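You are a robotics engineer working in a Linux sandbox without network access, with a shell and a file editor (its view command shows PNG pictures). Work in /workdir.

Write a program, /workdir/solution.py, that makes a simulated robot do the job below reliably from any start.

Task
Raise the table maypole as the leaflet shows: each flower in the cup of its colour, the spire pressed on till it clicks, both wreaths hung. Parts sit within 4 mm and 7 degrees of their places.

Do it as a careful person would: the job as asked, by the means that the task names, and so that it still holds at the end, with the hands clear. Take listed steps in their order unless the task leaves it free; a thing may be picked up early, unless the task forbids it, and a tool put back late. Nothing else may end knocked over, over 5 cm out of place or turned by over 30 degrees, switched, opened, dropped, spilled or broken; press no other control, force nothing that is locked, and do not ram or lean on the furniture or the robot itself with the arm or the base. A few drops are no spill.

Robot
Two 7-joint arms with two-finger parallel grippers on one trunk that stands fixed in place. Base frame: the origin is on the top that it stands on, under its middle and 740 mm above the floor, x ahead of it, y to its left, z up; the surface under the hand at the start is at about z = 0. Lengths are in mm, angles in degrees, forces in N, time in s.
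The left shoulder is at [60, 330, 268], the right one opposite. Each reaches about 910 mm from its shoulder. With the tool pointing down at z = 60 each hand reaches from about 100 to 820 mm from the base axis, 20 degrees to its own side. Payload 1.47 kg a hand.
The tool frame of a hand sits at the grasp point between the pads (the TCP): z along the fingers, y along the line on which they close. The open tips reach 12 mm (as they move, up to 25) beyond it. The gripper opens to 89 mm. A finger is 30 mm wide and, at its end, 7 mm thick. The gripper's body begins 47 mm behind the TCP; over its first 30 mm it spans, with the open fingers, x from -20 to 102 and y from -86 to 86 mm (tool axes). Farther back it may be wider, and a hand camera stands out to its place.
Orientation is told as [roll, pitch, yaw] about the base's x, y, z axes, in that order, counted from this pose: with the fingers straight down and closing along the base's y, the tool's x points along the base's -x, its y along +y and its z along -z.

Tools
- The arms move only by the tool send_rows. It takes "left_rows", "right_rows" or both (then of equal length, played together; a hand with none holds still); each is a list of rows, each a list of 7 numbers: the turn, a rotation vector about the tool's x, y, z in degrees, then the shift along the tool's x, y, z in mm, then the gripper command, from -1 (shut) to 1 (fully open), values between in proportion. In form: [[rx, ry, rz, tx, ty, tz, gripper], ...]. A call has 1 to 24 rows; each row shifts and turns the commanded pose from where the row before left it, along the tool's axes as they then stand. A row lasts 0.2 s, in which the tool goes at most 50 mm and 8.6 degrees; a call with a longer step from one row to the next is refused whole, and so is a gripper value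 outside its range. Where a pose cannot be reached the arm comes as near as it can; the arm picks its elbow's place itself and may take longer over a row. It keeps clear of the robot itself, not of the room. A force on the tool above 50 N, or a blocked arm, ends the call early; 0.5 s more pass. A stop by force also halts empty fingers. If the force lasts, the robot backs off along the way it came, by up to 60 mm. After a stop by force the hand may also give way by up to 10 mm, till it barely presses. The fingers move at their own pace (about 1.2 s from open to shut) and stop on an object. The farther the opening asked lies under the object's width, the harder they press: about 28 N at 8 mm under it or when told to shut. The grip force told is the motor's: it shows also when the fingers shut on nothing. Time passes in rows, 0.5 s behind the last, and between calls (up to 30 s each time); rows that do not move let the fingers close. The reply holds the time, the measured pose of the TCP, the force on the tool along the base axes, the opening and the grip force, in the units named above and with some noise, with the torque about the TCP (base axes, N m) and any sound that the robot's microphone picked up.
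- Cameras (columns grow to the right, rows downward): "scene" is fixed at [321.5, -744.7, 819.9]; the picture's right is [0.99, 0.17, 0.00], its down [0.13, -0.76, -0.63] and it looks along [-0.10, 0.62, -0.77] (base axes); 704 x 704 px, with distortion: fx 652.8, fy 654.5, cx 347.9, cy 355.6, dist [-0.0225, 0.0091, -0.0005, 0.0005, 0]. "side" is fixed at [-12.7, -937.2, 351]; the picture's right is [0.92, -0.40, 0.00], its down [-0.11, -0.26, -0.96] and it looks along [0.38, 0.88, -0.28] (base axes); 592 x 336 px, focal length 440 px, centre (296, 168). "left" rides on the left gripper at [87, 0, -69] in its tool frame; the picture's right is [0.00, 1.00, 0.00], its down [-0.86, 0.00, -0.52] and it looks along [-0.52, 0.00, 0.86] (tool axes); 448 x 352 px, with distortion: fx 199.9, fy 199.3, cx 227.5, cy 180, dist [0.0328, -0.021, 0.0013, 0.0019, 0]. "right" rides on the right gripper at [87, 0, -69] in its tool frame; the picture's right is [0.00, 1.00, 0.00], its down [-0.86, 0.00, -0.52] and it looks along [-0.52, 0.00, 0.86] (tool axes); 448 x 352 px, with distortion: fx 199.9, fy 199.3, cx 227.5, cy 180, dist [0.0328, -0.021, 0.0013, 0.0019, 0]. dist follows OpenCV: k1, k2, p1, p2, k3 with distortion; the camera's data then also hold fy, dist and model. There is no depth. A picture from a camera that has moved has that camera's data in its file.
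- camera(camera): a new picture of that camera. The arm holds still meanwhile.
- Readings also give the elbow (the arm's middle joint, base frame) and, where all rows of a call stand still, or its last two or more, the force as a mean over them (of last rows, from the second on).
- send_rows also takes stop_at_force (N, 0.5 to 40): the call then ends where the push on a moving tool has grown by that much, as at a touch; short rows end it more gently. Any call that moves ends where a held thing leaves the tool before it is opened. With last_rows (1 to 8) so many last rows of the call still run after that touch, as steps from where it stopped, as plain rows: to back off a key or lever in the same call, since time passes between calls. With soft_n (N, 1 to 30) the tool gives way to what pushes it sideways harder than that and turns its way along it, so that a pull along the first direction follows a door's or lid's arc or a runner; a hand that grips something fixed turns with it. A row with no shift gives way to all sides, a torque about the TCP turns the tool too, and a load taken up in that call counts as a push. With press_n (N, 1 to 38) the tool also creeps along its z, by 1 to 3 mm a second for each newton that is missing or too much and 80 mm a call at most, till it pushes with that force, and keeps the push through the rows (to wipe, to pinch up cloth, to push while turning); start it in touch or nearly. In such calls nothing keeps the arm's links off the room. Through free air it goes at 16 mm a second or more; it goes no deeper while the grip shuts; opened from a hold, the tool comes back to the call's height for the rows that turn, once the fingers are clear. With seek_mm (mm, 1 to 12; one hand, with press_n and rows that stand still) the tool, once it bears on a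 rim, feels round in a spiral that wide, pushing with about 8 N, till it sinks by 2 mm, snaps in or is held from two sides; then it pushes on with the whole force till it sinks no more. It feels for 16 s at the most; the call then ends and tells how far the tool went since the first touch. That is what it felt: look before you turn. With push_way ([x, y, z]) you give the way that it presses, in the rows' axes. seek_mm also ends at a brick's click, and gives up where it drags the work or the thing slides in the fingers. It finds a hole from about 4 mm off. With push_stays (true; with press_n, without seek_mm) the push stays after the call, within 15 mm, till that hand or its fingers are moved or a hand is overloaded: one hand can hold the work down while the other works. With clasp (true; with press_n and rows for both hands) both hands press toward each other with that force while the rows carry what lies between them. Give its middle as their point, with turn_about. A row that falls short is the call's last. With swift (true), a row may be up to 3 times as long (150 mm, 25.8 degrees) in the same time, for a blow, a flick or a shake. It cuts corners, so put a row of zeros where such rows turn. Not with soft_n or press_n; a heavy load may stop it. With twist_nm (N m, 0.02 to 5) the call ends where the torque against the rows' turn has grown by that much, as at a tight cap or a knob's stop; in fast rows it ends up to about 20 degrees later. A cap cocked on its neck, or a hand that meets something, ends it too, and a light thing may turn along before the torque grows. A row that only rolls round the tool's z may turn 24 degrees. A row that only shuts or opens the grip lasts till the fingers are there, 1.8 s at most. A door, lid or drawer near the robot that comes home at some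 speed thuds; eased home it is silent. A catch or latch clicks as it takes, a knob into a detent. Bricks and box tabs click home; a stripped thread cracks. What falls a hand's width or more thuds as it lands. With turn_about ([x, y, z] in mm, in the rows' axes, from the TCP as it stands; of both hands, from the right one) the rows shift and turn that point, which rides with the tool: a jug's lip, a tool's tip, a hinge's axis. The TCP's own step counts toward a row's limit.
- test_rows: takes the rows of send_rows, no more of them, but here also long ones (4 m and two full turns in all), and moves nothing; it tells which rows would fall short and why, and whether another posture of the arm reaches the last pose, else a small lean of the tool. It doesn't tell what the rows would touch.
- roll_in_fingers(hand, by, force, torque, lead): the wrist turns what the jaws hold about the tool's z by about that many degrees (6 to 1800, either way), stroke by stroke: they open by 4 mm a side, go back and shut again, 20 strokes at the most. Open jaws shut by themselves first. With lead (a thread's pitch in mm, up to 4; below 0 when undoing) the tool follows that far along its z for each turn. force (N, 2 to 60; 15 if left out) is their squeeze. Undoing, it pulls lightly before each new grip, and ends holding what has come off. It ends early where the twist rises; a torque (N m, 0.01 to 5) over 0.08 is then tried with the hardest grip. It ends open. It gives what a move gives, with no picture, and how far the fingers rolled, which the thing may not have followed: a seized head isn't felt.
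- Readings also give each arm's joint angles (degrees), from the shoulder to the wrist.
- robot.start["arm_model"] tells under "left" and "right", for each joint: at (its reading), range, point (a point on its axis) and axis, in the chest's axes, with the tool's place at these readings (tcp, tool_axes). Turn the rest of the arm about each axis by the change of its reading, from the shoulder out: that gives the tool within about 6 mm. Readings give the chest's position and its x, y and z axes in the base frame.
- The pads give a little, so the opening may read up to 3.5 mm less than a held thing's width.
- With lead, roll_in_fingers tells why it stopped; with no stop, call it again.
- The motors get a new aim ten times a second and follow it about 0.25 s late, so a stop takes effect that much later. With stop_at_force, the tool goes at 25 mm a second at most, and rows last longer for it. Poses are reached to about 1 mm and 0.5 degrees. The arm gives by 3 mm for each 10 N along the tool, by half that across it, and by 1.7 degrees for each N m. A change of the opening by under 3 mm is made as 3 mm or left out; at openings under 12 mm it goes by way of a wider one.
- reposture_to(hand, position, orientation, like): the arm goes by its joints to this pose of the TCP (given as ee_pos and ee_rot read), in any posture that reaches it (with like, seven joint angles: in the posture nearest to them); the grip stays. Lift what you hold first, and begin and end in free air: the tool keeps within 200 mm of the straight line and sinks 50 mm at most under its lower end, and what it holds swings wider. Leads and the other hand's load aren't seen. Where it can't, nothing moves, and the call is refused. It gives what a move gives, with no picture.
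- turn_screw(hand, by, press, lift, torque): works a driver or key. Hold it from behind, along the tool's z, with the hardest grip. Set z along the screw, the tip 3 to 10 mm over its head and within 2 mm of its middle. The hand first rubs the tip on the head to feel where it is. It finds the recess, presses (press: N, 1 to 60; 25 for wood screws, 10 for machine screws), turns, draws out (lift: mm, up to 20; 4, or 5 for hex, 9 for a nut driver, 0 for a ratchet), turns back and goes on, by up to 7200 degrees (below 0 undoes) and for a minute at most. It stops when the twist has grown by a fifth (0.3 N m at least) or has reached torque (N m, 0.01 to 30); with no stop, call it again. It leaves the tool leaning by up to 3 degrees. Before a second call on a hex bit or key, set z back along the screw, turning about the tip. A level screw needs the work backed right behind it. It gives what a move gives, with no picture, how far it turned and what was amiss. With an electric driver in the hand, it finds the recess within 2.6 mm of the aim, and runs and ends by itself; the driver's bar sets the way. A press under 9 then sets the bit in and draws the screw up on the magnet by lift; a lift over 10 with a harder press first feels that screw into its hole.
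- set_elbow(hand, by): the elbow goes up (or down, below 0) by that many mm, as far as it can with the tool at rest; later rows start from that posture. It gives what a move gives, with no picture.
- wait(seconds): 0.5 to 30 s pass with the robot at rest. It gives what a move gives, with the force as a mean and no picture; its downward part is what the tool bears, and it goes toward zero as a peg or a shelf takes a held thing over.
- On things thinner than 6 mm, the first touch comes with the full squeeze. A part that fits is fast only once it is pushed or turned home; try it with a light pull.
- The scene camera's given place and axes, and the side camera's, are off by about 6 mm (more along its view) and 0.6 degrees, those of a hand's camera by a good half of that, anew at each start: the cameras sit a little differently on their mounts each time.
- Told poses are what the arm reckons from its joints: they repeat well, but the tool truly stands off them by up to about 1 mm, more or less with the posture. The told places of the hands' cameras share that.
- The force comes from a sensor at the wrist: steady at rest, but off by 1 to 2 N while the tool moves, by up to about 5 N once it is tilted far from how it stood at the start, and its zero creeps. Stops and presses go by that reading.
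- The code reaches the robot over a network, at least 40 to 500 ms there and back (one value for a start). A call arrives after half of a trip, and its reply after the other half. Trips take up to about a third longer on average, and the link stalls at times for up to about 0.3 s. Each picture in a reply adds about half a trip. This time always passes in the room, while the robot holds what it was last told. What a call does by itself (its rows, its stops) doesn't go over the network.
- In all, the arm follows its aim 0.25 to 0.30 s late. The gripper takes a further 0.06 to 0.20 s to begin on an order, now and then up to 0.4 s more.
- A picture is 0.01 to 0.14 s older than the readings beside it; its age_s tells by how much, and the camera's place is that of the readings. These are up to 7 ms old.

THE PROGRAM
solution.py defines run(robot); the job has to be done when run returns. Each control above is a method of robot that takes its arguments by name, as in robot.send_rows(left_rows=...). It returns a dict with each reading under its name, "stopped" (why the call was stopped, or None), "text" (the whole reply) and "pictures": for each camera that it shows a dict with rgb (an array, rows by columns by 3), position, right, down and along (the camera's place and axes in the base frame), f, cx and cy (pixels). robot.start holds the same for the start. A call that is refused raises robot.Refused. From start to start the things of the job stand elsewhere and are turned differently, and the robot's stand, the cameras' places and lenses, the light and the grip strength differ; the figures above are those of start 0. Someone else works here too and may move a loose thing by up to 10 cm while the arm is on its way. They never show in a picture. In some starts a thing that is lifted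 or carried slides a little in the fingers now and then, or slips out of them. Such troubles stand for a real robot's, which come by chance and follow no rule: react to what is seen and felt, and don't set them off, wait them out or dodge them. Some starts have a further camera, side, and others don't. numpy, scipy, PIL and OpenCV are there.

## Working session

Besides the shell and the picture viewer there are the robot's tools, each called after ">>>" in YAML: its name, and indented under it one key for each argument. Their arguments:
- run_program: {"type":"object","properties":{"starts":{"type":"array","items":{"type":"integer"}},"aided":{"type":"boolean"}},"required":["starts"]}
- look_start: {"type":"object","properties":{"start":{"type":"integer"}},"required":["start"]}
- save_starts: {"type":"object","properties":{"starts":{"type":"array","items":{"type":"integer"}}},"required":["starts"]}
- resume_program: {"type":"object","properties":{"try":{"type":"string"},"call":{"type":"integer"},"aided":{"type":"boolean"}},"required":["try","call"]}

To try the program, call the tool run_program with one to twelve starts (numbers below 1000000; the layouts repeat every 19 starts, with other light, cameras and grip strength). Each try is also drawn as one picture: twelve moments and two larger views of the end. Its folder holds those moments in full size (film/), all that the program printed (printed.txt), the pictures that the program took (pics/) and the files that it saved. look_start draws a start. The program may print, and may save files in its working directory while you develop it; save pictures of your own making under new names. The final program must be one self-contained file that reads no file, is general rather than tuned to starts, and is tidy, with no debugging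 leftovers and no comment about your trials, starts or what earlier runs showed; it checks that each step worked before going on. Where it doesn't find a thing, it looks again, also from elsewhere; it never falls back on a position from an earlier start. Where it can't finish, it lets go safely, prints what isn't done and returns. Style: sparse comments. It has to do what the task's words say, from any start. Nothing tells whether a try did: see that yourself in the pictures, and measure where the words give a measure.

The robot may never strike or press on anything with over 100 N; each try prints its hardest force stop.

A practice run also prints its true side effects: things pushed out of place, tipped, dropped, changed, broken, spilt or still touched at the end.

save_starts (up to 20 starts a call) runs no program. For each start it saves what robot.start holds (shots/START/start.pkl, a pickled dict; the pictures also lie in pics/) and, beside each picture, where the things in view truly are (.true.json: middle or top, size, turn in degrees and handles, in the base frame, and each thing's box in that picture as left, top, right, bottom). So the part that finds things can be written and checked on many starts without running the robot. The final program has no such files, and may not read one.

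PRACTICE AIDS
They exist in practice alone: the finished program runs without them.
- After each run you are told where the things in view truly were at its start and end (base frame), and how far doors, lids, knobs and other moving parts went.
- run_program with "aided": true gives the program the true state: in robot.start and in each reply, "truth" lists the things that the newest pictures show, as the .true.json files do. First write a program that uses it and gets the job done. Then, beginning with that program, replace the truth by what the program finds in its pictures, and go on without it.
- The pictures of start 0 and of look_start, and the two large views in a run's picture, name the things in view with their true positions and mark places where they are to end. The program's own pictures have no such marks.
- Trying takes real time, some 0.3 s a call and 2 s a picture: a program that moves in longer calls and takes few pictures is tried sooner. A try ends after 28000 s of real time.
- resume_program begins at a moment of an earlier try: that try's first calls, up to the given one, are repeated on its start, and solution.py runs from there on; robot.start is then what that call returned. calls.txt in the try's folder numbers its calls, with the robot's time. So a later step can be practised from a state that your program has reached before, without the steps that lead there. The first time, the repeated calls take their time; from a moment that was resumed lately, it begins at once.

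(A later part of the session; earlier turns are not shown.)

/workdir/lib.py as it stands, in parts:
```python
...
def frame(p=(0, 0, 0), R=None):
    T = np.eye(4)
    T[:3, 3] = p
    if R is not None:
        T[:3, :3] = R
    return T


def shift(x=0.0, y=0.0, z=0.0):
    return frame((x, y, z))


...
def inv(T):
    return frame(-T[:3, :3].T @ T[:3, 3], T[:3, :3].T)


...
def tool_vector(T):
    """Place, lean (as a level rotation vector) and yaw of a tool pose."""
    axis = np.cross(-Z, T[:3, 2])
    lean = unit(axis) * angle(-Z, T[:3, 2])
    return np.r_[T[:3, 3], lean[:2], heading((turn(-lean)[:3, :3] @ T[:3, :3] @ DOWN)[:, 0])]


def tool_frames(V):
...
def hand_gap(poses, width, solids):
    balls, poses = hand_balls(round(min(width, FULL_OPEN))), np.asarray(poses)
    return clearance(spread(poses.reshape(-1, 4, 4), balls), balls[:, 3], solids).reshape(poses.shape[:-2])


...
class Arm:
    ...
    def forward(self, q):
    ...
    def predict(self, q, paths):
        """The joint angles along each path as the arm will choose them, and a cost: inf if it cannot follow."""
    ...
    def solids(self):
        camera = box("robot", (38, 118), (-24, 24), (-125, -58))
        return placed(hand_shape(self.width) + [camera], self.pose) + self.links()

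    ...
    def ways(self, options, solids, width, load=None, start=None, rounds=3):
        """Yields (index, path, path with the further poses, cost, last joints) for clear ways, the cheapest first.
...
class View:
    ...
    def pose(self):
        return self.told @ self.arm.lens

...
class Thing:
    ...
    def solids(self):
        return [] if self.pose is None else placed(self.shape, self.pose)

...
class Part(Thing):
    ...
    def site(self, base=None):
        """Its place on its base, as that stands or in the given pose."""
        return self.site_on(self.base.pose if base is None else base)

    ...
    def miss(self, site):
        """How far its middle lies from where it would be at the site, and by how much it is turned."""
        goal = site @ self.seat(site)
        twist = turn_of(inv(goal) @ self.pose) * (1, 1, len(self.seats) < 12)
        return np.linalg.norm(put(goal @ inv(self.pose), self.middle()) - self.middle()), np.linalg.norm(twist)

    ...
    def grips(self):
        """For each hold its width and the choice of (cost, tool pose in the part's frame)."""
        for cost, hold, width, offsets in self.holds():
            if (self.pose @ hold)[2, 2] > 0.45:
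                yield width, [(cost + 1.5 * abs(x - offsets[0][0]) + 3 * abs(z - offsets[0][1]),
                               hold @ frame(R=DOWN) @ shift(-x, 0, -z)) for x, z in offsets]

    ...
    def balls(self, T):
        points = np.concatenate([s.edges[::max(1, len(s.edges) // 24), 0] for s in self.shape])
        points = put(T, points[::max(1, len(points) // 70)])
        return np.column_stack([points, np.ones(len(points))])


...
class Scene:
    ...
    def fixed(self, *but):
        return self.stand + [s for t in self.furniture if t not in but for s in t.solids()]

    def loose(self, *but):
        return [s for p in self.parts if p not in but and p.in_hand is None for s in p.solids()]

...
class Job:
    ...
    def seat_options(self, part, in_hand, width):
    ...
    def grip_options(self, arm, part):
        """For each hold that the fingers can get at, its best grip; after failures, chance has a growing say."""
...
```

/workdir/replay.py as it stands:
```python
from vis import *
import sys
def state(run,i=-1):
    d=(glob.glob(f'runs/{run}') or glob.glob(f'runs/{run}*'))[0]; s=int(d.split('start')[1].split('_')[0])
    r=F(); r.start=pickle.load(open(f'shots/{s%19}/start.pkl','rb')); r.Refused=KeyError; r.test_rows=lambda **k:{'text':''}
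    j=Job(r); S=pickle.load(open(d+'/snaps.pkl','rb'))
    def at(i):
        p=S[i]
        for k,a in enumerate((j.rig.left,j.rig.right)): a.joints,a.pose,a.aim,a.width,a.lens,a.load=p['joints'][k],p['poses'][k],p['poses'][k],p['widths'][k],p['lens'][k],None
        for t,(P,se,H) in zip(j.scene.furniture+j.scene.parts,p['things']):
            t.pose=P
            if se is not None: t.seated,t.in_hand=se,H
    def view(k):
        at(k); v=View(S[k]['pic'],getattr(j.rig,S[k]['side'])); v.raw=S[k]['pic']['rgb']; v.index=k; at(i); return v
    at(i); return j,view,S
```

```bash
cd /workdir && sed -n 205,345p runs/024_start51/log.txt | grep -v "flower@" | grep -v "creep False" | cut -c1-175 | head -100
```

```text
  881  159 #644   refit [139, 140] 0.61/252 mast@[328. -64. 123.] err[-0.3 -0.3 -0.6] tilt 0.2/0 yaw 173/-7.0 [0.5 0.4]
  881  159 #644 DONE mast [ 0.1 -0.4 -0.2] [-0.2  0.1  0.1]
  898  161 #656 find crossbar True [141, 142, 143] 0.49 0.71 crossbar@[ 345. -365.   44.] err[-0.3 -0.4 -1.2] tilt 1.4/0 yaw -90/-90.0
  898  163 #668 grip right (0, 17.5, np.float64(31.5), array([ 345.5, -365.3,   77.8,   -0.2,    1.4,   89.9]), array([ 0. , -2.7, 23.6]))
  919  163 #680 took True crossbar 18.0 [  0.  -28.   -7.1 159.3  -5.   49.9  87.1]
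  926  163 #683 FAULT push foot 26 [1. 0. 0.] 41.986945081756105
  934  163 #686    stopped send_rows stopped in row 4 (left hand): the force on the tool passed its limit at 67 N (the readings are from after the stop); the commanded pose is
  934  163 #686 TROUBLE in work the left arm was stopped: stopped in row 4 (left hand): the force on the tool passed its limit at 67 N (the readings are from after the stop); 
  950  164 #694 LAID ASIDE [441.3 -82.4 140.1]
  959  164 #698    reposture right
  974  169 #711   refit [145, 146, 147, 148] 0.04/1248 foot@[328. -64.  22.] err[-40.1   1.6  -0.4] tilt 0.1/0 yaw 173/173.0 [3.3 2.1]
  974  169 #711   refit [145, 146, 147, 148] 0.06/579 mast@[328. -65. 124.] err[-40.2  -2.7  -0.4] tilt 0.2/3 yaw 173/-7.0 [0.7 1.2]
  984  171 #720 find foot True [149, 150, 151] 0.34 0.53 foot@[368. -66.  21.] err[ 0.4  0.3 -0.5] tilt 0.0/0 yaw 173/173.0
 1000  177 #732   refit [152, 153, 154, 155] 0.71/1093 foot@[368. -66.  22.] err[ 0.4 -0.2 -0.2] tilt 0.0/0 yaw 173/173.0 [0.1 0. ]
 1000  177 #732   refit [152, 153, 154, 155] 0.58/439 mast@[369. -62. 123.] err[ 1.1  0.4 -0.6] tilt 2.8/3 yaw 174/-7.0 [0.2 0.5]
 1000  177 #732 REVIEW whi[0 0 0]6 blu[0 1 1]3 yel[0 1 1]2 red[0 0 0]2 pur[0 0 0]2 ora[0 0 0]5 pin[0 0 0]6 mas[0 0 0]3
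 1012  178 #741 find crossbar True [156, 157, 158] 0.73 0.89 crossbar@[511. -87.  10.] err[-0.1  0.6 -0.1] tilt 92.6/93 yaw -98/-98.0
 1019  181 #750 find crossbar True [159, 160, 161] 0.72 0.89 crossbar@[511. -88.  10.] err[ 0.4  0.4 -0.1] tilt 92.8/93 yaw -98/-98.0
 1019  183 #752 grip left (258, 16.0, np.float64(30.0), array([499.1, -40.7,  32.7,  29.2,  -6.7, -97.3]), array([-49.2,   7.1,  -4.1]))
 1038  183 #761 took True crossbar 16.0 [ 47.3  43.    3.   79.3 -26.   78.2 142.4]
 1038  184 #789 TROUBLE in work the crossbar would not go in
 1054  185 #795 LAID ASIDE [435.  175.7  83.2]
 1070  191 #808   refit [163, 164, 165, 166] 0.72/1188 foot@[368. -66.  22.] err[ 0.3 -0.3 -0.3] tilt 0.0/0 yaw 173/173.0 [0. 0.]
 1070  191 #808   refit [163, 164, 165, 166] 0.54/368 mast@[369. -61. 124.] err[ 0.8  0.6 -0.4] tilt 3.0/3 yaw 174/-7.0 [0.1 0.3]
 1070  191 #808 REVIEW whi[1 0 0]6 blu[0 0 1]4 yel[0 0 0]3 red[0 0 1]2 pur[ 0 -1  0]2 ora[1 0 0]7 pin[0 0 0]6 mas[0 0 0]3
 1083  193 #817 find crossbar True [167, 168, 169] 0.77 0.94 crossbar@[452. 151.  19.] err[0.1 0.2 0.1] tilt 91.8/93 yaw -98/-98.0
 1083  196 #819 grip left (129, 16.0, np.float64(30.0), array([440.2, 198. ,  42.1,  29.2,  -5.7,  82.6]), array([49.2, -7.1, -4.1]))
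 1104  196 #828 took True crossbar 16.0 [ 41.1   7.5  -9.1 133.2 -32.9  55.6 -42.7]
 1104  197 #856 TROUBLE in work the crossbar would not go in
 1118  197 #862 LAID ASIDE [434.4 177.2  83.9]
 1131  203 #875   refit [171, 172, 173, 174] 0.67/1168 foot@[368. -66.  22.] err[ 0.1 -0.2 -0.4] tilt 0.0/0 yaw 173/173.0 [0. 0.]
 1131  203 #875   refit [171, 172, 173, 174] 0.58/535 mast@[368. -62. 123.] err[ 0.3  0.3 -1.3] tilt 3.1/3 yaw 173/-7.0 [1.2 0.2]
 1131  203 #875 REVIEW whi[1 0 1]7 blu[0 1 1]5 yel[1 0 0]3 red[0 0 0]2 pur[0 0 0]3 ora[1 0 0]7 pin[0 0 0]7 mas[ 1  1 -1]3
 1148  206 #884 find crossbar True [175, 176, 177] 0.69 0.87 crossbar@[451. 154.  19.] err[ 0.3  0.1 -0.4] tilt 90.9/93 yaw -98/-98.0
 1148  207 #885 grip left (161, 16.0, np.float64(30.0), array([439.9, 201.6,  40.8,  29.4,  -5. ,  82.2]), array([49.2, -7.1, -5.4]))
 1165  207 #894 took True crossbar 16.0 [  4.9   8.9  27.6 132.3 -37.8  59.  -39.6]
 1165  208 #922 TROUBLE in work the crossbar would not go in
 1180  208 #928 LAID ASIDE [437.  177.2  83.2]
 1196  214 #941   refit [179, 180, 181, 182] 0.71/1133 foot@[368. -67.  22.] err[ 0.2 -0.6 -0.5] tilt 0.0/0 yaw 173/173.0 [0. 0.]
 1196  214 #941   refit [179, 180, 181, 182] 0.57/465 mast@[369. -62. 123.] err[ 0.9  0.  -0.7] tilt 2.8/3 yaw 173/-7.0 [0.4 0.1]
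 1196  214 #941 REVIEW whi[1 0 0]7 blu[0 1 1]3 yel[0 0 0]3 red[0 0 0]2 pur[0 0 0]2 ora[0 0 0]7 pin[0 0 0]7 mas[0 0 0]3
 1207  217 #950 find crossbar True [183, 184, 185] 0.63 0.81 crossbar@[453. 153.  19.] err[0.1 0.6 0.2] tilt 91.2/93 yaw -98/-99.0
 1207  218 #952 grip left (258, 16.0, np.float64(30.0), array([441.8, 200.1,  41.3,  29.3,  -5.3, -97.9]), array([-49.2,   7.1,  -5.4]))
 1227  219 #961 took True crossbar 16.0 [  9.1   8.   22.9 132.8 -36.9  57.7 139.3]
 1227  219 #989 TROUBLE in work the crossbar would not go in
 1241  220 #995 LAID ASIDE [433.8 177.9  83. ]
 1258  225 #1012   refit [187, 188, 189, 190] 0.73/1230 foot@[368. -66.  22.] err[ 0.2 -0.2 -0.4] tilt 0.0/0 yaw 173/173.0 [0. 0.]
 1258  225 #1012   refit [187, 188, 189, 190] 0.52/420 mast@[369. -61. 123.] err[ 0.5  0.9 -0.7] tilt 3.0/3 yaw 173/-7.0 [0.4 0.2]
 1258  225 #1012 REVIEW whi[1 0 0]7 blu[0 1 0]5 yel[0 0 0]3 red[0 0 1]2 pur[0 0 0]2 ora[1 0 0]8 pin[0 0 0]6 mas[0 0 0]3
 1269  228 #1021 find crossbar True [191, 192, 193] 0.75 0.93 crossbar@[450. 153.  19.] err[ 0.8  0.5 -0.3] tilt 91.8/93 yaw -98/-99.0
 1269  229 #1022 grip left (196, 16.0, np.float64(30.0), array([438.3, 200.4,  41.8,  29.2,  -6. ,  82. ]), array([49.2, -7.1, -4.1]))
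 1288  229 #1031 took True crossbar 16.0 [  5.4   7.9  27.1 133.2 -37.8  58.1 -39.6]
 1288  230 #1059 TROUBLE in work the crossbar would not go in
 1302  231 #1065 LAID ASIDE [434.2 177.8  84.1]
 1316  236 #1078   refit [195, 196, 197, 198] 0.71/1144 foot@[368. -66.  22.] err[-0.  -0.2 -0.3] tilt 0.0/0 yaw 173/173.0 [0. 0.]
 1316  236 #1078   refit [195, 196, 197, 198] 0.55/553 mast@[369. -62. 123.] err[ 0.5  0.5 -1.2] tilt 2.8/3 yaw 173/-7.0 [0.7 0.3]
 1316  236 #1078 REVIEW whi[1 0 1]7 blu[0 0 1]4 yel[0 0 0]2 red[0 0 0]2 pur[0 0 0]2 ora[1 0 0]7 pin[0 0 0]6 mas[ 0  0 -1]3
 1333  239 #1087 find crossbar True [199, 200, 201] 0.66 0.84 crossbar@[451. 154.  19.] err[ 0.7  0.3 -0.3] tilt 91.3/93 yaw -98/-99.0
 1333  240 #1088 grip left (221, 16.0, np.float64(30.0), array([439.6, 201.8,  40.9,  29.4,  -5.6,  81.9]), array([49.2, -7.1, -5.4]))
 1350  240 #1097 took True crossbar 16.0 [ 27.1   7.2   4.9 133.4 -34.9  56.5 -41.8]
 1350  240 #1125 TROUBLE in work the crossbar would not go in
 1364  241 #1131 LAID ASIDE [434.2 177.4  82.6]
 1378  246 #1144   refit [203, 204, 205, 206] 0.70/1159 foot@[368. -66.  22.] err[ 0.2 -0.2 -0.3] tilt 0.0/0 yaw 173/173.0 [0. 0.]
 1378  246 #1144   refit [203, 204, 205, 206] 0.55/505 mast@[369. -62. 123.] err[ 0.5  0.3 -1.1] tilt 2.9/3 yaw 173/-7.0 [0.7 0.3]
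 1378  246 #1144 REVIEW whi[1 0 0]7 blu[0 0 1]4 yel[0 0 0]3 red[0 0 1]2 pur[0 0 0]2 ora[1 0 0]8 pin[0 0 0]7 mas[ 0  1 -1]3
 1394  248 #1153 find crossbar True [207, 208, 209] 0.73 0.89 crossbar@[451. 153.  19.] err[ 0.6 -0.3 -0.3] tilt 91.9/93 yaw -98/-99.0
 1394  251 #1155 grip left (663, 16.0, np.float64(30.0), array([439. , 199.6,  41.7,  29.2,  -6. ,  82.2]), array([49.2, -7.1, -4.1]))
 1412  251 #1164 took True crossbar 16.0 [ 31.9   7.1   0.1 133.3 -33.9  56.2 -42.5]
 1412  252 #1192 TROUBLE in work the crossbar would not go in
 1427  253 #1198 LAID ASIDE [434.5 177.1  83.4]
 1443  258 #1211   refit [211, 212, 213, 214] 0.69/1141 foot@[368. -66.  22.] err[ 0.2 -0.  -0.2] tilt 0.0/0 yaw 173/173.0 [0.1 0. ]
 1443  258 #1211   refit [211, 212, 213, 214] 0.51/464 mast@[369. -61. 123.] err[ 1.   0.6 -0.6] tilt 2.6/3 yaw 174/-7.0 [0.5 0.5]
```

```bash
cd /workdir && sed -n 826,832p runs/024_start51/calls.txt | cut -c1-400; sed -n 345,400p runs/024_start51/log.txt | grep -v "flower@" | grep -v "creep False" | grep -E "grip|took|TROUBLE|DONE|LAID|miss" | cut -c1-175 | head; grep -E "TRUED|REVIEW|DONE wr" runs/024_start51/log.txt | tail -14 | cut -c1-250; sed -n 1,94p src/30_motion.py
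```

```text
826 1100.6 s send_rows
827 1102.0 s send_rows
828 1103.9 s send_rows
829 1104.0 s test_rows
830 1104.1 s test_rows
831 1104.2 s test_rows
832 1104.3 s test_rows
 1455  262 #1221 grip left (120, 16.0, np.float64(30.0), array([439.5, 200.7,  41.8,  29.1,  -5.4, -97.7]), array([-49.2,   7.1,  -4.1]))
 1473  262 #1230 took True crossbar 16.0 [ 18.    7.8  14.1 132.5 -35.5  57.5 138. ]
 1488  268 #1241   miss True [-2.2  0.9 38.4] [ 1.2 -0.6  0.6]
 1502  270 #1248   miss True [-0.2 -1.5  0. ] [-0.7 -0.6 -0.5]
 1514  271 #1257 DONE crossbar [-0.4  0.2 -0.5] [-0.9 -0.1  0.4]
 1534  276 #1283 grip left (46, 14.7, np.float64(28.7), array([478.8, 311. ,  41.6, -25.1,  10.6,  67.1]), array([-18.2,  -0. ,  17. ]))
 1555  276 #1292 took True spire 15.2 [   7.1   12.8  -15.9  125.2   30.2   61.7 -141.3]
 1565  280 #1301   miss True [ 0.7  0.1 27.5] [ 0.8 -0.1  0.1]
 1579  281 #1311   miss True [ 1.1 -0.8 -0.2] [-0.   1.2 -0.3]
 1589  281 #1319 DONE spire [-0.7 -0.8 -1. ] [ 0.4 -0.4 -0.1]
 1759  310 #1435 REVIEW whi[1 1 1]7 blu[0 0 1]4 yel[0 1 0]3 red[0 0 1]2 pur[0 0 0]2 ora[1 0 0]8 pin[0 0 1]7 mas[0 0 0]3 cro[-9  1 -2]3 spi[-10   0  -2]3 wre[-5 -2 -4]0 wre[-6  3  4]1
 1806  316 #1460 TRUED white flower
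 1889  339 #1498 TRUED orange flower
 1938  346 #1526 TRUED pink flower
 1972  350 #1552 TRUED wreath
 2007  353 #1578 TRUED crossbar
 2023  359 #1591 REVIEW whi[0 0 0]1 blu[0 0 1]4 yel[0 0 0]2 red[0 0 1]1 pur[0 0 1]2 ora[0 0 0]1 pin[0 0 0]1 mas[0 1 0]0 cro[ 0  0 -2]0 spi[ 0  0 -1]0 wre[1 0 0]1 wre[0 1 0]11
 2065  365 #1616 TRUED blue flower
 2104  375 #1641 TRUED wreath
 2138  378 #1666 TRUED crossbar
 2154  384 #1679 REVIEW whi[0 0 0]2 blu[0 0 1]1 yel[0 0 0]3 red[ 0 -1  0]2 pur[0 0 1]2 ora[0 0 0]1 pin[0 0 0]0 mas[ 0 -1  0]0 cro[ 0  0 -2]0 spi[ 0  0 -2]0 wre[2 0 0]1 wre[0 1 0]12
 2192  393 #1702 TRUED wreath
 2223  397 #1725 TRUED crossbar
 2249  402 #1740 REVIEW whi[0 0 1]1 blu[0 0 1]1 yel[0 0 0]3 red[0 0 0]2 pur[0 0 1]3 ora[0 0 0]1 pin[0 0 1]0 mas[0 0 0]0 cro[ 1  0 -2]0 spi[ 0  0 -1]0 wre[2 0 0]0 wre[0 1 0]12

# ---------------------------------------------------------------- the arms

FULL_OPEN = 88.8
TRANSIT_GAP = 14.0
LEAST_BEND = 42.0
EYE = frame((86.7, 0, -69.7)) @ turn(Y, -31.15) @ turn(Z, 90)


def tip_reach(width):
    """How far the fingertips stand beyond the TCP; the fingers ride on 55 mm links."""
    return np.sqrt(55.0 ** 2 - (35.5 - (FULL_OPEN - width) / 2) ** 2) - 30.0


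@functools.lru_cache(maxsize=None)
def hand_balls(width):
    tip, face = tip_reach(width), width / 2
    balls = []
    for s in (-1, 1):
        balls += [(x, s * (face + 3.5), tip - z, 3.5) for x in (-11.5, -4, 4, 11.5) for z in (3.5, 10, 17)]
        balls += [(x, s * (face + y), tip - 0.5, 0.5) for x in (-14.5, 0, 14.5) for y in (0.5, 6.5)]
        balls += [(x, s * (face + 6), tip - z, 6) for x in (-9.5, 0, 9.5) for z in (25, 34)]
        balls += [(0, s * (face + y), tip - z, r) for y, z, r in ((13, 48, 13), (22, 62, 13), (31, 76, 13))]
    balls += [(x, y, -58, 11) for x in (-15, 15) for y in (-45, -22, 0, 22, 45)]
    balls += [(0, y, z, r) for y in (-24, 0, 24) for z, r in ((-80, 31), (-110, 36), (-140, 39))]
    balls += [(-45, 0, z, 19) for z in (-90, -112)]
    balls += [(93, 0, -80, 24), (72, 0, -103, 12), (53, 0, -118, 12)]
    return np.array(balls, float)


def hand_shape(width):
    tip, face = tip_reach(width), width / 2
    finger = ((15.5, 0, 8, 22, -0.5), (16.5, 0, 15, 42, 18), (18, 3, 30, 62, 38), (18, 3, 50, 90, 55))
    solids = [box("robot", (-40, 40), (-58, 58), (-170, -46))]
    for s in (-1, 1):
        solids += [box("robot", (-x, x), (s * (face + inner), s * (face + outer)), (tip - back, tip - front))
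                   for x, inner, outer, back, front in finger]
    return solids


def tool_vector(T):
    """Place, lean (as a level rotation vector) and yaw of a tool pose."""
    axis = np.cross(-Z, T[:3, 2])
    lean = unit(axis) * angle(-Z, T[:3, 2])
    return np.r_[T[:3, 3], lean[:2], heading((turn(-lean)[:3, :3] @ T[:3, :3] @ DOWN)[:, 0])]


def tool_frames(V):
    v = V.reshape(-1, 6)
    lean = Rotation.from_rotvec(np.column_stack([v[:, 3:5], np.zeros(len(v))]), degrees=True)
    T = np.tile(np.eye(4), (len(v), 1, 1))
    T[:, :3, :3] = (lean * Rotation.from_rotvec(v[:, 5:] * Z, degrees=True)).as_matrix() @ DOWN
    T[:, :3, 3] = v[:, :3]
    return T.reshape(V.shape[:-1] + (4, 4))


def spread(T, balls):
    return np.einsum("nij,mj->nmi", T[:, :3, :3], balls[:, :3]) + T[:, None, :3, 3]


def hand_gap(poses, width, solids):
    balls, poses = hand_balls(round(min(width, FULL_OPEN))), np.asarray(poses)
    return clearance(spread(poses.reshape(-1, 4, 4), balls), balls[:, 3], solids).reshape(poses.shape[:-2])


def is_clear(path, solids, width, load=None):
    """Whether hand and load keep their distance; near the path's ends less room will do."""
    s = np.r_[0, path.steps(12)]
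    T = tool_frames(path.at(s))
    gap = hand_gap(T, width, solids)
    if load is not None:
        gap = np.minimum(gap, clearance(spread(T, load), load[:, 3], solids))
    needed = np.minimum(TRANSIT_GAP, np.minimum(gap[0] + 0.12 * s, gap[-1] + 0.12 * (s[-1] - s)) - 1.5)
    return gap[-1] > 1 and np.all(gap >= needed)


def eye_poses(eye, marks, yaws):
    """Costs and tool poses that put the hand's camera at eye, with the marks in the clear part of its picture."""
    rays, middle = unit(marks - eye), unit(np.array([-0.27, 0, 1]))
    rays = np.vstack([unit(rays.mean(axis=0)), rays])
    for yaw in yaws:
        upright, choices = looking_down((0, 0, 0), yaw), []
        swing = unit(np.cross(put(upright, middle), rays[0])) * angle(put(upright, middle), rays[0])
        for share in (0, 0.3, 0.55, 0.75, 0.9, 1):
            R = turn(swing, share) @ upright
            x, y, z = (rays @ R[:3, :3]).T
            clear = (x < 0.12 * z) & (-x < 0.8 * z) & (np.abs(y) < 0.75 * z)
            if -0.05 * z[0] < -x[0] < 0.5 * z[0] and abs(y[0]) < 0.5 * z[0]:
                cost = 0.6 * share * np.linalg.norm(swing) + 150 * np.mean(~clear)
                choices.append((cost, frame(eye) @ R @ frame(-EYE[:3, 3])))
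                if clear.all():
                    break
        yield from sorted(choices, key=lambda choice: choice[0])[:1]
```

```bash
cd /workdir && export OMP_NUM_THREADS=1 && cat > t36.py <<'E'
from replay import *
j,view,S=state('024_start51',170)
sc=j.scene; p=sc.bar; arm=j.rig.left
G=tool_frames(np.array([440.2, 198. ,  42.1,  29.2,  -5.7,  82.6]))
p.in_hand=inv(G)@p.pose; p.width=16; arm.load=p; arm.width=16
arm.pose=arm.aim=shift(z=55)@G; arm.joints=np.array([ 41.1,   7.5,  -9.1, 133.2, -32.9,  55.6, -42.7])
print(arm.forward(arm.joints[None])[0], arm.pose[:3,3], j.rig.right.joints, j.rig.right.pose[:3,3])
opts=j.seat_options(p,p.in_hand,16)
print([(c,tool_vector(g)) for c,g,a in opts])
for n,(i,path,whole,c,q) in enumerate(itertools.islice(arm.ways(opts,sc.solids(),16,p.balls(p.in_hand),rounds=8),22)):
    tr=arm.predict(arm.joints,[whole])[0][0]
    print(n,round(c),len(path.knots),round(whole.length),'end',np.round(q),'min',np.round((tr-arm.limits[:,0]).min(0)),'max',np.round((arm.limits[:,1]-tr).min(0)), np.round(path.knots[-1][5]))
print(arm.limits.T)
E
python t36.py
```

```text
[[439.6  199.07  96.46]] [440.2 198.   97.1] [ -23.7  -22.7   -3.6  124.1   -1.2   78.6 -137. ] [ 380.  -500.   319.8]
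[(np.float64(52.47294439472324), array([411.12, -83.78, 244.24,  70.41, -51.9 , -34.87]))]
0 266 5 1019 end [  75.   65.    7.   52.  -71.  128. -142.] min [216. 108. 166.  10. 103. 151.  30.] max [100.  53. 166.  48. 203.  50. 218.] -35.0
1 277 6 1100 end [  79.   64.   -2.   53.  -64.  124. -143.] min [216. 112. 166.  11. 110. 151.  32.] max [ 96.  54. 174.  48. 176.  54. 218.] -35.0
2 285 6 1211 end [  79.   64.   -2.   53.  -64.  125. -143.] min [216. 109. 166.  11. 108. 151.  29.] max [ 96.  54. 174.  48. 175.  53. 218.] -35.0
3 298 5 1189 end [  74.   65.    9.   52.  -72.  129. -142.] min [216. 108. 166.  10.  97. 151.  21.] max [101.  53. 165.  48. 203.  49. 218.] -35.0
4 318 6 1381 end [  78.   64.    0.   52.  -66.  125. -143.] min [216. 108. 166.  10. 102. 151.  19.] max [ 97.  54. 173.  48. 175.  53. 218.] -35.0
5 261 5 923 end [  75.   65.    6.   52.  -70.  128. -142.] min [216. 105. 166.  10. 101. 151.  33.] max [100.  53. 165.  47. 188.  50. 218.] -35.0
6 263 5 977 end [  77.   64.    3.   52.  -67.  126. -143.] min [216. 115. 166.  10. 106. 151.  32.] max [ 98.  54. 168.  48. 193.  52. 218.] -35.0
7 263 5 880 end [  79.   64.   -1.   52.  -65.  125. -143.] min [216.  99. 166.  10. 108. 151.  32.] max [ 96.  54. 174.  46. 197.  53. 218.] -35.0
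8 263 5 990 end [  79.   64.   -2.   53.  -64.  124. -143.] min [216. 100. 166.  11. 109. 151.  31.] max [ 96.  54. 170.  48. 186.  54. 218.] -35.0
9 268 5 946 end [  76.   64.    4.   52.  -69.  127. -142.] min [215.  83. 162.  10. 106. 151.  33.] max [ 99.  54. 167.  32. 186.  51. 218.] -35.0
10 268 5 978 end [  78.   64.    1.   52.  -66.  126. -143.] min [215. 100. 162.  10. 107. 151.  32.] max [ 97.  54. 167.  48. 184.  52. 218.] -35.0
11 271 5 996 end [  79.   64.   -2.   53.  -64.  124. -143.] min [215. 108. 165.  11. 109. 151.  32.] max [ 96.  54. 168.  48. 187.  54. 218.] -35.0
12 271 5 1011 end [  76.   64.    5.   52.  -69.  127. -142.] min [212. 107. 162.  10. 105. 151.  33.] max [ 99.  54. 167.  48. 205.  51. 218.] -35.0
13 273 5 1086 end [  76.   64.    5.   52.  -69.  127. -142.] min [216. 109. 166.  10. 105. 151.  33.] max [ 99.  54. 163.  48. 186.  51. 218.] -35.0
14 273 5 1013 end [  80.   64.   -3.   53.  -63.  124. -143.] min [210.  99. 155.  11. 110. 151.  28.] max [ 95.  54. 170.  47. 196.  54. 218.] -35.0
15 274 5 959 end [  77.   64.    3.   52.  -68.  126. -142.] min [212. 109. 159.  10. 106. 151.  33.] max [ 98.  54. 163.  48. 179.  52. 218.] -35.0
16 275 5 997 end [  77.   64.    3.   52.  -68.  126. -142.] min [216. 108. 166.  10. 106. 151.  33.] max [ 98.  54. 167.  48. 196.  52. 218.] -35.0
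17 275 5 1149 end [  81.   64.   -5.   53.  -62.  123. -144.] min [215.  90. 161.  11. 111. 151.  31.] max [ 94.  54. 176.  46. 188.  55. 218.] -35.0
18 276 5 995 end [  76.   64.    5.   52.  -69.  127. -142.] min [206. 111. 162.  10. 105. 140.  33.] max [ 99.  54. 161.  46. 191.  51. 218.] -35.0
19 276 5 1158 end [  79.   64.   -2.   53.  -64.  124. -143.] min [214. 101. 160.  11. 109. 151.  32.] max [ 96.  54. 163.  48. 182.  54. 218.] -35.0
20 278 5 965 end [  71.   65.   16.   52.  -77.  131. -141.] min [216.  88. 166.  10.  98. 151.  34.] max [104.  53. 153.  46. 199.  47. 218.] -35.0
21 289 5 1072 end [  74.   65.    9.   52.  -72.  129. -142.] min [208. 105. 157.  10. 103. 151.  33.] max [101.  53. 158.  48. 190.  49. 218.] -35.0
[[-175. -116. -175.   42. -175.  -95. -175.]
 [ 175.  118.  175.  181.  175.  178.  175.]]
```

```bash
cd /workdir && awk '{split($3,a,"#"); if (a[2]>=1320 && a[2]<=1745) print}' runs/024_start51/log.txt | grep -E "wreath|straighten|grip|creep|crossbar" | awk '{split($3,a,"#"); if (a[2]>=1526 || a[2]<=1435 && /wreath/) print}' | cut -c1-170 | head -70
```

```text
 1605  283 #1331 find wreath True [237, 238, 239] 0.45 0.70 wreath@[ 435. -310.   38.] err[ 0.1 -0.4  0.9] tilt 90.4/90 yaw 90/-90.0
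 1622  285 #1347 took True wreath 12.0 [  1.6  -8.1  -2.4 145.3  -0.8  43.3 -90. ]
 1637  290 #1357   refit [243, 241, 242] 0.74/218 wreath@[450. -41. 157.] err[ 0.2 -0.1 -0.1] tilt 88.9/90 yaw 174/-7.0 [1.6 0.8]
 1652  291 #1366   refit [245, 244] 0.74/77 wreath@[446. -74. 146.] err[-0.   1.3  0.7] tilt 88.9/89 yaw 173/-7.0 [1.  2.3]
 1658  292 #1371   refit [246, 247] 0.76/104 wreath@[452. -74. 142.] err[0.8 1.2 0.8] tilt 88.3/90 yaw 173/-7.0 [3.3 2.3]
 1658  292 #1371 DONE wreath [ 1.5 -1.9  1.7] [-1.7  0.2 -1.4]
 1680  294 #1384 find wreath True [248, 249, 250] 0.42 0.67 wreath@[ 435. -420.   39.] err[0.  0.  0.6] tilt 90.6/90 yaw 90/-90.0
 1696  296 #1397 took True wreath 12.0 [ 11.5  -7.5 -21.2 143.9  -4.2  43.9  83.8]
 1711  301 #1407   refit [254, 252, 253] 0.81/182 wreath@[300. -24. 166.] err[ 0.8 -0.3  1. ] tilt 88.7/91 yaw 173/-7.0 [1.  3.1]
 1724  302 #1414   refit [256, 255] 0.76/89 wreath@[296. -59. 152.] err[1.7 1.8 1. ] tilt 89.5/89 yaw 175/-6.0 [1.5 1.4]
 1730  303 #1419   refit [257, 258] 0.75/120 wreath@[295. -60. 152.] err[0.8 0.3 1.3] tilt 87.5/90 yaw 173/-6.0 [2.7 2.4]
 1730  303 #1419 DONE wreath [ 1.5 -0.3  1.4] [-2.5  1.5  1.5]
 1759  310 #1435   refit [259, 260, 261, 262] 0.78/305 wreath@[453. -74. 144.] err[-0.2  0.5  1.1] tilt 90.0/90 yaw 173/-7.0 [3.8 1.7]
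 1759  310 #1435   refit [259, 260, 261, 262] 0.72/349 wreath@[294. -61. 152.] err[ 0.3 -0.6  1.1] tilt 89.5/90 yaw 174/-6.0 [2.3 1.9]
 1948  349 #1536   refit [278, 279, 280] 0.85/616 crossbar@[376. -69. 186.] err[ 0.  -0.5 -1.3] tilt 2.8/3 yaw 174/174.0 [2.7 0.6]
 1948  349 #1536   refit [278, 279, 280] 0.70/241 wreath@[453. -75. 143.] err[0.2 0.1 0.3] tilt 89.3/90 yaw 174/-6.0 [3.6 1.7]
 1948  349 #1537 grip left (83, 11.5, np.float64(25.5), array([479. , -78. , 170.3,   0.6,  -0.1, 174. ]), array([-26.,  -0.,  27.]))
 1961  350 #1544    creep False [ 0.6 -0.2 -0.2]
 1962  350 #1545 took True wreath 12.0 [ 24.3  27.3  24.7  92.6 -12.9  63.3  46.3]
 1968  350 #1549    creep False [-0.1 -0.2 -0.2]
 1968  350 #1549   straighten
 1972  350 #1552 TRUED wreath
 1982  353 #1562   refit [282, 283, 284] 0.79/835 crossbar@[367. -67. 186.] err[-0.5  0.5 -0.7] tilt 0.4/0 yaw 174/174.0 [1.9 0.9]
 1982  353 #1563 grip left (292, 17.5, np.float64(31.5), array([311.6, -60.9, 218.3,  -2.8, -29.7, 173.9]), array([38. ,  2.7, 46.6]))
 2000  353 #1573    creep False [-0.5 -0.5  0.4]
 2001  353 #1574 took True crossbar 18.0 [ 16.5 -13.8  47.6 135.6 -23.5  40.4  74.6]
 2002  353 #1575    creep False [0.  0.9 0.5]
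 2002  353 #1575   straighten
 2007  353 #1578 TRUED crossbar
 2023  359 #1591   refit [286, 287, 288, 289] 0.83/889 crossbar@[368. -66. 186.] err[ 0.2 -0.4 -0.8] tilt 0.2/0 yaw 173/173.0 [1.8 0.2]
 2023  359 #1591   refit [286, 287, 288, 289] 0.76/236 wreath@[446. -75. 147.] err[0.1 0.5 0.5] tilt 89.7/90 yaw 173/-7.0 [1.8 0.9]
 2023  359 #1591   refit [286, 287, 288, 289] 0.77/230 wreath@[289. -58. 148.] err[ 0.5 -0.3  0.7] tilt 90.2/90 yaw -175/6.0 [1.4 9.9]
 2034  362 #1600   refit [290, 291, 292] 0.00/0 crossbar@[371. -69. 188.] err[ 3.4 -2.8  0.9] tilt 1.4/0 yaw 174/173.0 [0. 0.]
 2034  365 #1601 grip left (84, 25.5, np.float64(39.5), array([328. , -18.3,  80.2, -20.4,   1.1, -92.2]), array([ 3.9,  0. , 29.6]))
 2053  365 #1608    creep False [-0.   0.3  0.4]
 2060  365 #1613    creep False [-0.3  0.2 -0.1]
 2060  365 #1613   straighten
 2076  368 #1626   refit [294, 295, 296] 0.81/568 crossbar@[368. -66. 186.] err[ 0.1 -0.3 -1. ] tilt 1.0/0 yaw 173/173.0 [1.8 1.1]
 2076  368 #1626   refit [294, 295, 296] 0.82/202 wreath@[289. -58. 147.] err[ 0.5  0.2 -0. ] tilt 90.2/90 yaw -174/6.0 [0.6 1.7]
 2076  369 #1626 grip left None
 2085  370 #1629 grip left None
 2085  370 #1629 took False wreath 88.8 [ -23.8  -23.2   -3.3  124.6   -1.4   78.3 -136.8]
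 2097  373 #1639   refit [297, 298, 299] 0.77/677 crossbar@[368. -67. 186.] err[ 0.2 -0.8 -0.6] tilt 0.2/0 yaw 173/173.0 [1.8 0.8]
 2097  373 #1639   refit [297, 298, 299] 0.67/262 wreath@[288. -58. 148.] err[0.4 0.1 0.6] tilt 90.4/90 yaw -174/6.0 [1.1 1.2]
 2097  374 #1639 grip right None
 2104  375 #1641 grip right None
 2104  375 #1641 took False wreath 88.8 [ -18.1  -22.6   -7.9  123.7   -3.4   79.1 -134.7]
 2104  375 #1641 TRUED wreath
 2114  377 #1650   refit [300, 301, 302] 0.83/723 crossbar@[368. -66. 186.] err[ 0.1 -0.2 -1.3] tilt 0.3/0 yaw 173/173.0 [2.2 0.5]
 2114  378 #1651 grip left (172, 17.5, np.float64(31.5), array([424.8, -73. , 225.4,   0.3,   0.1, 173.4]), array([-57. ,   2.7,  29.4]))
 2130  378 #1660    creep False [ 0.7  0.1 -0. ]
 2131  378 #1661 took True crossbar 18.0 [24.5 15.9 26.5 99.1 -8.  66.9 46.6]
 2133  378 #1663    creep False [-0.7  0.2 -0.4]
 2133  378 #1663   straighten
 2138  378 #1666 TRUED crossbar
 2154  383 #1679   refit [304, 305, 306, 307] 0.78/860 crossbar@[368. -66. 186.] err[ 0.2 -0.2 -0.9] tilt 0.1/0 yaw 173/173.0 [2.  0.3]
 2154  383 #1679   refit [304, 305, 306, 307] 0.71/234 wreath@[446. -75. 147.] err[-0.   0.7  0.2] tilt 90.0/90 yaw 173/-7.0 [2.7 1.2]
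 2154  383 #1679   refit [304, 305, 306, 307] 0.81/224 wreath@[289. -58. 147.] err[ 0.7 -0.1  0.2] tilt 90.6/90 yaw -174/6.0 [1.2 1.4]
 2167  386 #1688   refit [308, 309, 310] 0.78/485 crossbar@[368. -66. 186.] err[ 0.3  0.2 -0.7] tilt 0.6/0 yaw 173/173.0 [1.9 0.8]
 2167  386 #1688   refit [308, 309, 310] 0.72/168 wreath@[289. -58. 147.] err[0.8 0.2 0.2] tilt 89.9/90 yaw -174/6.0 [1.5 1.3]
 2167  387 #1688 grip left None
 2175  388 #1691 grip left None
 2175  388 #1691 took False wreath 88.4 [ -24.4  -22.7   -3.   124.2   -1.1   78.5 -137. ]
 2185  391 #1700   refit [311, 312, 313] 0.80/655 crossbar@[368. -67. 186.] err[-0.1 -0.5 -0.6] tilt 0.7/0 yaw 173/173.0 [2.  0.7]
 2185  391 #1700   refit [311, 312, 313] 0.67/241 wreath@[288. -58. 148.] err[0.3 0.  0.6] tilt 90.0/90 yaw -175/6.0 [1.9 0.8]
 2185  392 #1700 grip right None
 2192  393 #1702 grip right None
 2192  393 #1702 took False wreath 88.8 [ -14.   -23.   -11.3  123.8   -4.6   79.  -133.6]
 2192  393 #1702 TRUED wreath
 2202  396 #1711   refit [314, 315, 316] 0.84/771 crossbar@[368. -66. 186.] err[ 0.4 -0.3 -1.3] tilt 0.3/0 yaw 173/173.0 [2.1 0.2]
```

```bash
cd /workdir && export OMP_NUM_THREADS=1 && cat > t37.py <<'E'
from replay import *
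j,view,S=state('024_start51',297)
sc=j.scene
for w in sc.wreaths: print(w.pose[:3,3], w.miss(w.site()))
w=min(sc.wreaths,key=lambda w:w.pose[0,3])
for arm in (j.rig.left,j.rig.right):
    arm.joints=arm.ready_joints; arm.pose=arm.aim=arm.ready_pose
for arm in (j.rig.left,j.rig.right):
    gs=j.grip_options(arm,w)
    print(arm.side,[(round(g.cost),tool_vector(g.pose)) for g in gs])
    for g in gs:
        o=[(g.cost, g.lift @ g.pose, [g.pose, g.lift @ g.pose])]
        print('  ',next(((round(c),np.round(q)) for i,p,wh,c,q in arm.ways(o,sc.solids(),g.opening)),None))
for width,ch in w.grips():
    P=w.pose@ch[0][1]; rises=np.array([frame(s*55*Z) for s in np.linspace(0,1,5)])
    print(tool_vector(P),[hand_gap(rises@P,width+14,s).round(1) for s in (sc.fixed(),sc.loose(w),w.solids())])
E
python t37.py; sed -n 1,91p src/20_kit.py
```

```text
[445.71 -75.97 145.19] (np.float64(2.033779865467299), np.float64(0.9505386175231247))
[288.53 -57.76 146.96] (np.float64(1.7870734449616203), np.float64(12.281892605271633))
left [(129, array([262.65, -60.24, 173.96,  -0.25,  -0.02,   5.74])), (148, array([255.02, -61.06, 163.44,   1.76, -19.92,   5.79])), (148, array([ 255.02,  -61.06,  163.44,    1.76,  -19.92, -174.21]))]
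   None
   None
   None
right [(129, array([262.65, -60.24, 173.96,  -0.25,  -0.02,   5.74])), (148, array([255.02, -61.06, 163.44,   1.76, -19.92,   5.79])), (148, array([ 255.02,  -61.06,  163.44,    1.76,  -19.92, -174.21]))]
   None
   None
   None
[262.65 -60.24 173.96  -0.25  -0.02   5.74] [array([25., 25., 25., 25., 25.]), array([6.4, 1.9, 1.4, 1. , 0.7]), array([ 7.5,  7.5, 10.4, 20.4, 25. ])]
[255.02 -61.06 163.44   1.76 -19.92   5.79] [array([25., 25., 25., 25., 25.]), array([12.4,  7.2,  7.2,  3.3,  0.7]), array([ 7.5,  7.5,  8.6, 17.1, 25. ])]
[273.39 -59.13 181.22  -2.24  19.88   5.7 ] [array([25., 25., 25., 25., 25.]), array([-7.4, -7.9, -3. , -1. ,  0.7]), array([ 7.5,  7.4, 12.5, 23.4, 25. ])]
[314.39 -55.04 173.96  -0.25  -0.02   5.74] [array([25., 25., 25., 25., 25.]), array([-10.7, -11. ,  -8.8,  -3.3,  -3.7]), array([ 7.5,  7.5, 10.5, 20.2, 25. ])]
[303.63 -56.09 181.22   1.76 -19.92   5.79] [array([25., 25., 25., 25., 25.]), array([ 0.4, -0.6, -2. , -3.1,  1.5]), array([ 7.5,  7.4, 12.3, 23.2, 25. ])]
[322.02 -54.32 163.44  -2.24  19.88   5.7 ] [array([25., 25., 25., 25., 25.]), array([-36.4, -36.1, -30.5, -22.2, -19.4]), array([ 7.5,  7.5,  8.7, 16.9, 25. ])]
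[ 314.39  -55.04  173.96   -0.25   -0.02 -174.26] [array([25., 25., 25., 25., 25.]), array([-3.4, -3.1, -3. , -3.3, -3.7]), array([ 7.5,  7.5, 10.5, 20.2, 25. ])]
[ 322.02  -54.32  163.44   -2.24   19.88 -174.3 ] [array([25., 25., 25., 25., 25.]), array([-36.4, -36.1, -30.5, -22.2, -19.4]), array([ 7.5,  7.5,  8.7, 16.9, 25. ])]
[ 303.63  -56.09  181.22    1.76  -19.92 -174.21] [array([25., 25., 25., 25., 25.]), array([-16.2,  -9.4,  -2. ,  -3.1,   1.5]), array([ 7.5,  7.4, 12.3, 23.2, 25. ])]
[ 262.65  -60.24  173.96   -0.25   -0.02 -174.26] [array([25., 25., 25., 25., 25.]), array([-11.3, -12.8, -14. , -10.6,  -2.4]), array([ 7.5,  7.5, 10.4, 20.4, 25. ])]
[ 273.39  -59.13  181.22   -2.24   19.88 -174.3 ] [array([25., 25., 25., 25., 25.]), array([-6.4, -5.5, -5.5, -6.8, -8.3]), array([ 7.5,  7.4, 12.5, 23.4, 25. ])]
[ 255.02  -61.06  163.44    1.76  -19.92 -174.21] [array([25., 25., 25., 25., 25.]), array([12.4,  7.2,  7.2,  3.3,  0.7]), array([ 7.5,  7.5,  8.6, 17.1, 25. ])]

# ---------------------------------------------------------------- the kit

COLOURS = ("white", "blue", "yellow", "red", "purple", "orange", "pink")
CUP_RING, CUP_TOP, CUP_FLOOR, SOCKET_TOP, BOARD_TOP = 58.0, 34.5, 21.0, 43.0, 9.0
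TENON, SHOULDER, PIN_FOOT, MAST_LENGTH = 23.0, 176.0, 192.0, 205.0
SPIRE_LENGTH = 82.0
BAR_HEIGHT, HOOK_OUT, HOOK_FLOOR = 16.0, 80.0, -32.0
WREATH_RING, WREATH_TUBE = 22.5, 5.5


def cup_at(colour):
    a = np.radians(COLOURS.index(colour) * 360 / 7 - 90)
    return CUP_RING * np.cos(a), CUP_RING * np.sin(a)


def foot_shape():
    solids = [rod("moss", (0, 20), 80), box("green", (-14.5, 14.5), (-12, 12), (20, SOCKET_TOP)),
              box("dark", (-7.7, 7.7), (-5.3, 5.3), (SOCKET_TOP, SOCKET_TOP + 0.05))]
    for c in COLOURS:
        solids += [rod(c, (20, CUP_TOP), 10.2, at=cup_at(c)), rod("dark", (CUP_TOP, CUP_TOP + 0.05), 3.9, at=cup_at(c))]
    return solids


def flower_shape(colour):
    petals = [rod(colour, (36.5, 44.9), 4.4, at=(8.6 * np.cos(a), 8.6 * np.sin(a)))
              for a in np.radians(np.arange(30, 360, 60))]
    button = rod("dark" if colour in ("yellow", "orange") else "yellow", (44.9, 46.2), 4)
    return [rod("green", (0, 36.5), 3.1), rod(colour, (36.5, 44.9), 11), button] + petals


def mast_shape():
    return [box("wood", (-7, 7), (-4.7, 4.7), (0.7, TENON)), rod("green", (TENON, SHOULDER), 8),
            box("wood", (-6, 6), (-4.2, 4.2), (SHOULDER, PIN_FOOT)), rod("gold", (PIN_FOOT, MAST_LENGTH), 2.3)]


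def crossbar_shape():
    solids = [box("green", (-94.7, 94.7), (-8.7, 8.7), (0, BAR_HEIGHT)),
              box("dark", (-6.5, 6.5), (-4.6, 4.6), (BAR_HEIGHT, BAR_HEIGHT + 0.05))]
    for x in (-HOOK_OUT, HOOK_OUT):
        xs = (x - 2.8, x + 2.8)
        solids += [box("gold", xs, (8.5, 11), (HOOK_FLOOR - 3, 13)),
                   box("gold", xs, (-11, 11), (HOOK_FLOOR - 3, HOOK_FLOOR)),
                   box("gold", xs, (-11, -8.5), (HOOK_FLOOR, HOOK_FLOOR + 4))]
    return solids


def spire_shape():
    bulb = [(56, 4.5), (59.5, 8), (63.5, 10.2), (67.5, 10.7), (72, 8.8), (77, 5), (SPIRE_LENGTH, 1.2)]
    return [rod("green", (0, 56), 8, 6.5)] + [rod("gold", (a[0], b[0]), a[1], b[1]) for a, b in zip(bulb, bulb[1:])]


def wreath_shape():
    return [Solid("green", turn(Z, a) @ shift(WREATH_RING) @ turn(X, 90), (WREATH_TUBE, WREATH_TUBE, 4.2), True)
            for a in range(0, 360, 18)]


def pole_board_shape():
    """In the frame of the crossbar as it is delivered."""
    solids = [box("board", (-145, 145), (-115, 205), (0, BOARD_TOP))]
    solids += [box("wood", (x - 6, x + 6), (-21, 21), (BOARD_TOP, 53)) for x in (-45, 45)]
    solids += [box("wood", (x - 5, x + 5), (y - 6, y + 6), (BOARD_TOP, 27)) for x in (-49, 46) for y in (-83, -55)]
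    return solids + [box("wood", (-108, 108), (y - 3.5, y + 3.5), (BOARD_TOP, 26)) for y in (80, 100)]


def flower_board_shape():
    solids = [box("board", (-145, 145), (-160, 160), (0, BOARD_TOP))]
    for y in (-110, -40):
        solids.append(box("pale", (-114, 114), (y - 12, y + 12), (BOARD_TOP, 23)))
        solids += [rod("dark", (23, 23.05), 4, at=(x, y)) for x in (-90, -30, 30, 90)]
    return solids


def leaflet_shape():
    sheet = Solid("paper", shift(0, -9, 133) @ turn(X, -30), (212, 4, 156))
    return [sheet, box("paper", (-212, 212), (-85, 98), (0, 4)), box("paper", (-150, 150), (30, 98), (0, 190))]


def plinth_shape():
    """The room round the foot of each arm that the robot may keep its hands out of."""
    return [rod("robot", (0, 95), 86, at=(60, y)) for y in (-330, 330)]


def stand_shape():
    solids = [rod("robot", (0, 95), 48), box("robot", (-112, 76), (-27, 27), (93, 117)),
              capsule((5, 0, 115), (-120, 0, 700), 20)]
    for y in (-330, 330):
        solids += [rod("robot", (0, 14), 64, at=(60, y)), rod("robot", (0, 220), 48, at=(60, y)),
                   capsule((60, y, 255), (60, y, 280), 70), box("robot", (-45, 20), (y - 25, y + 25), (0, 70))]
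    return solids
```

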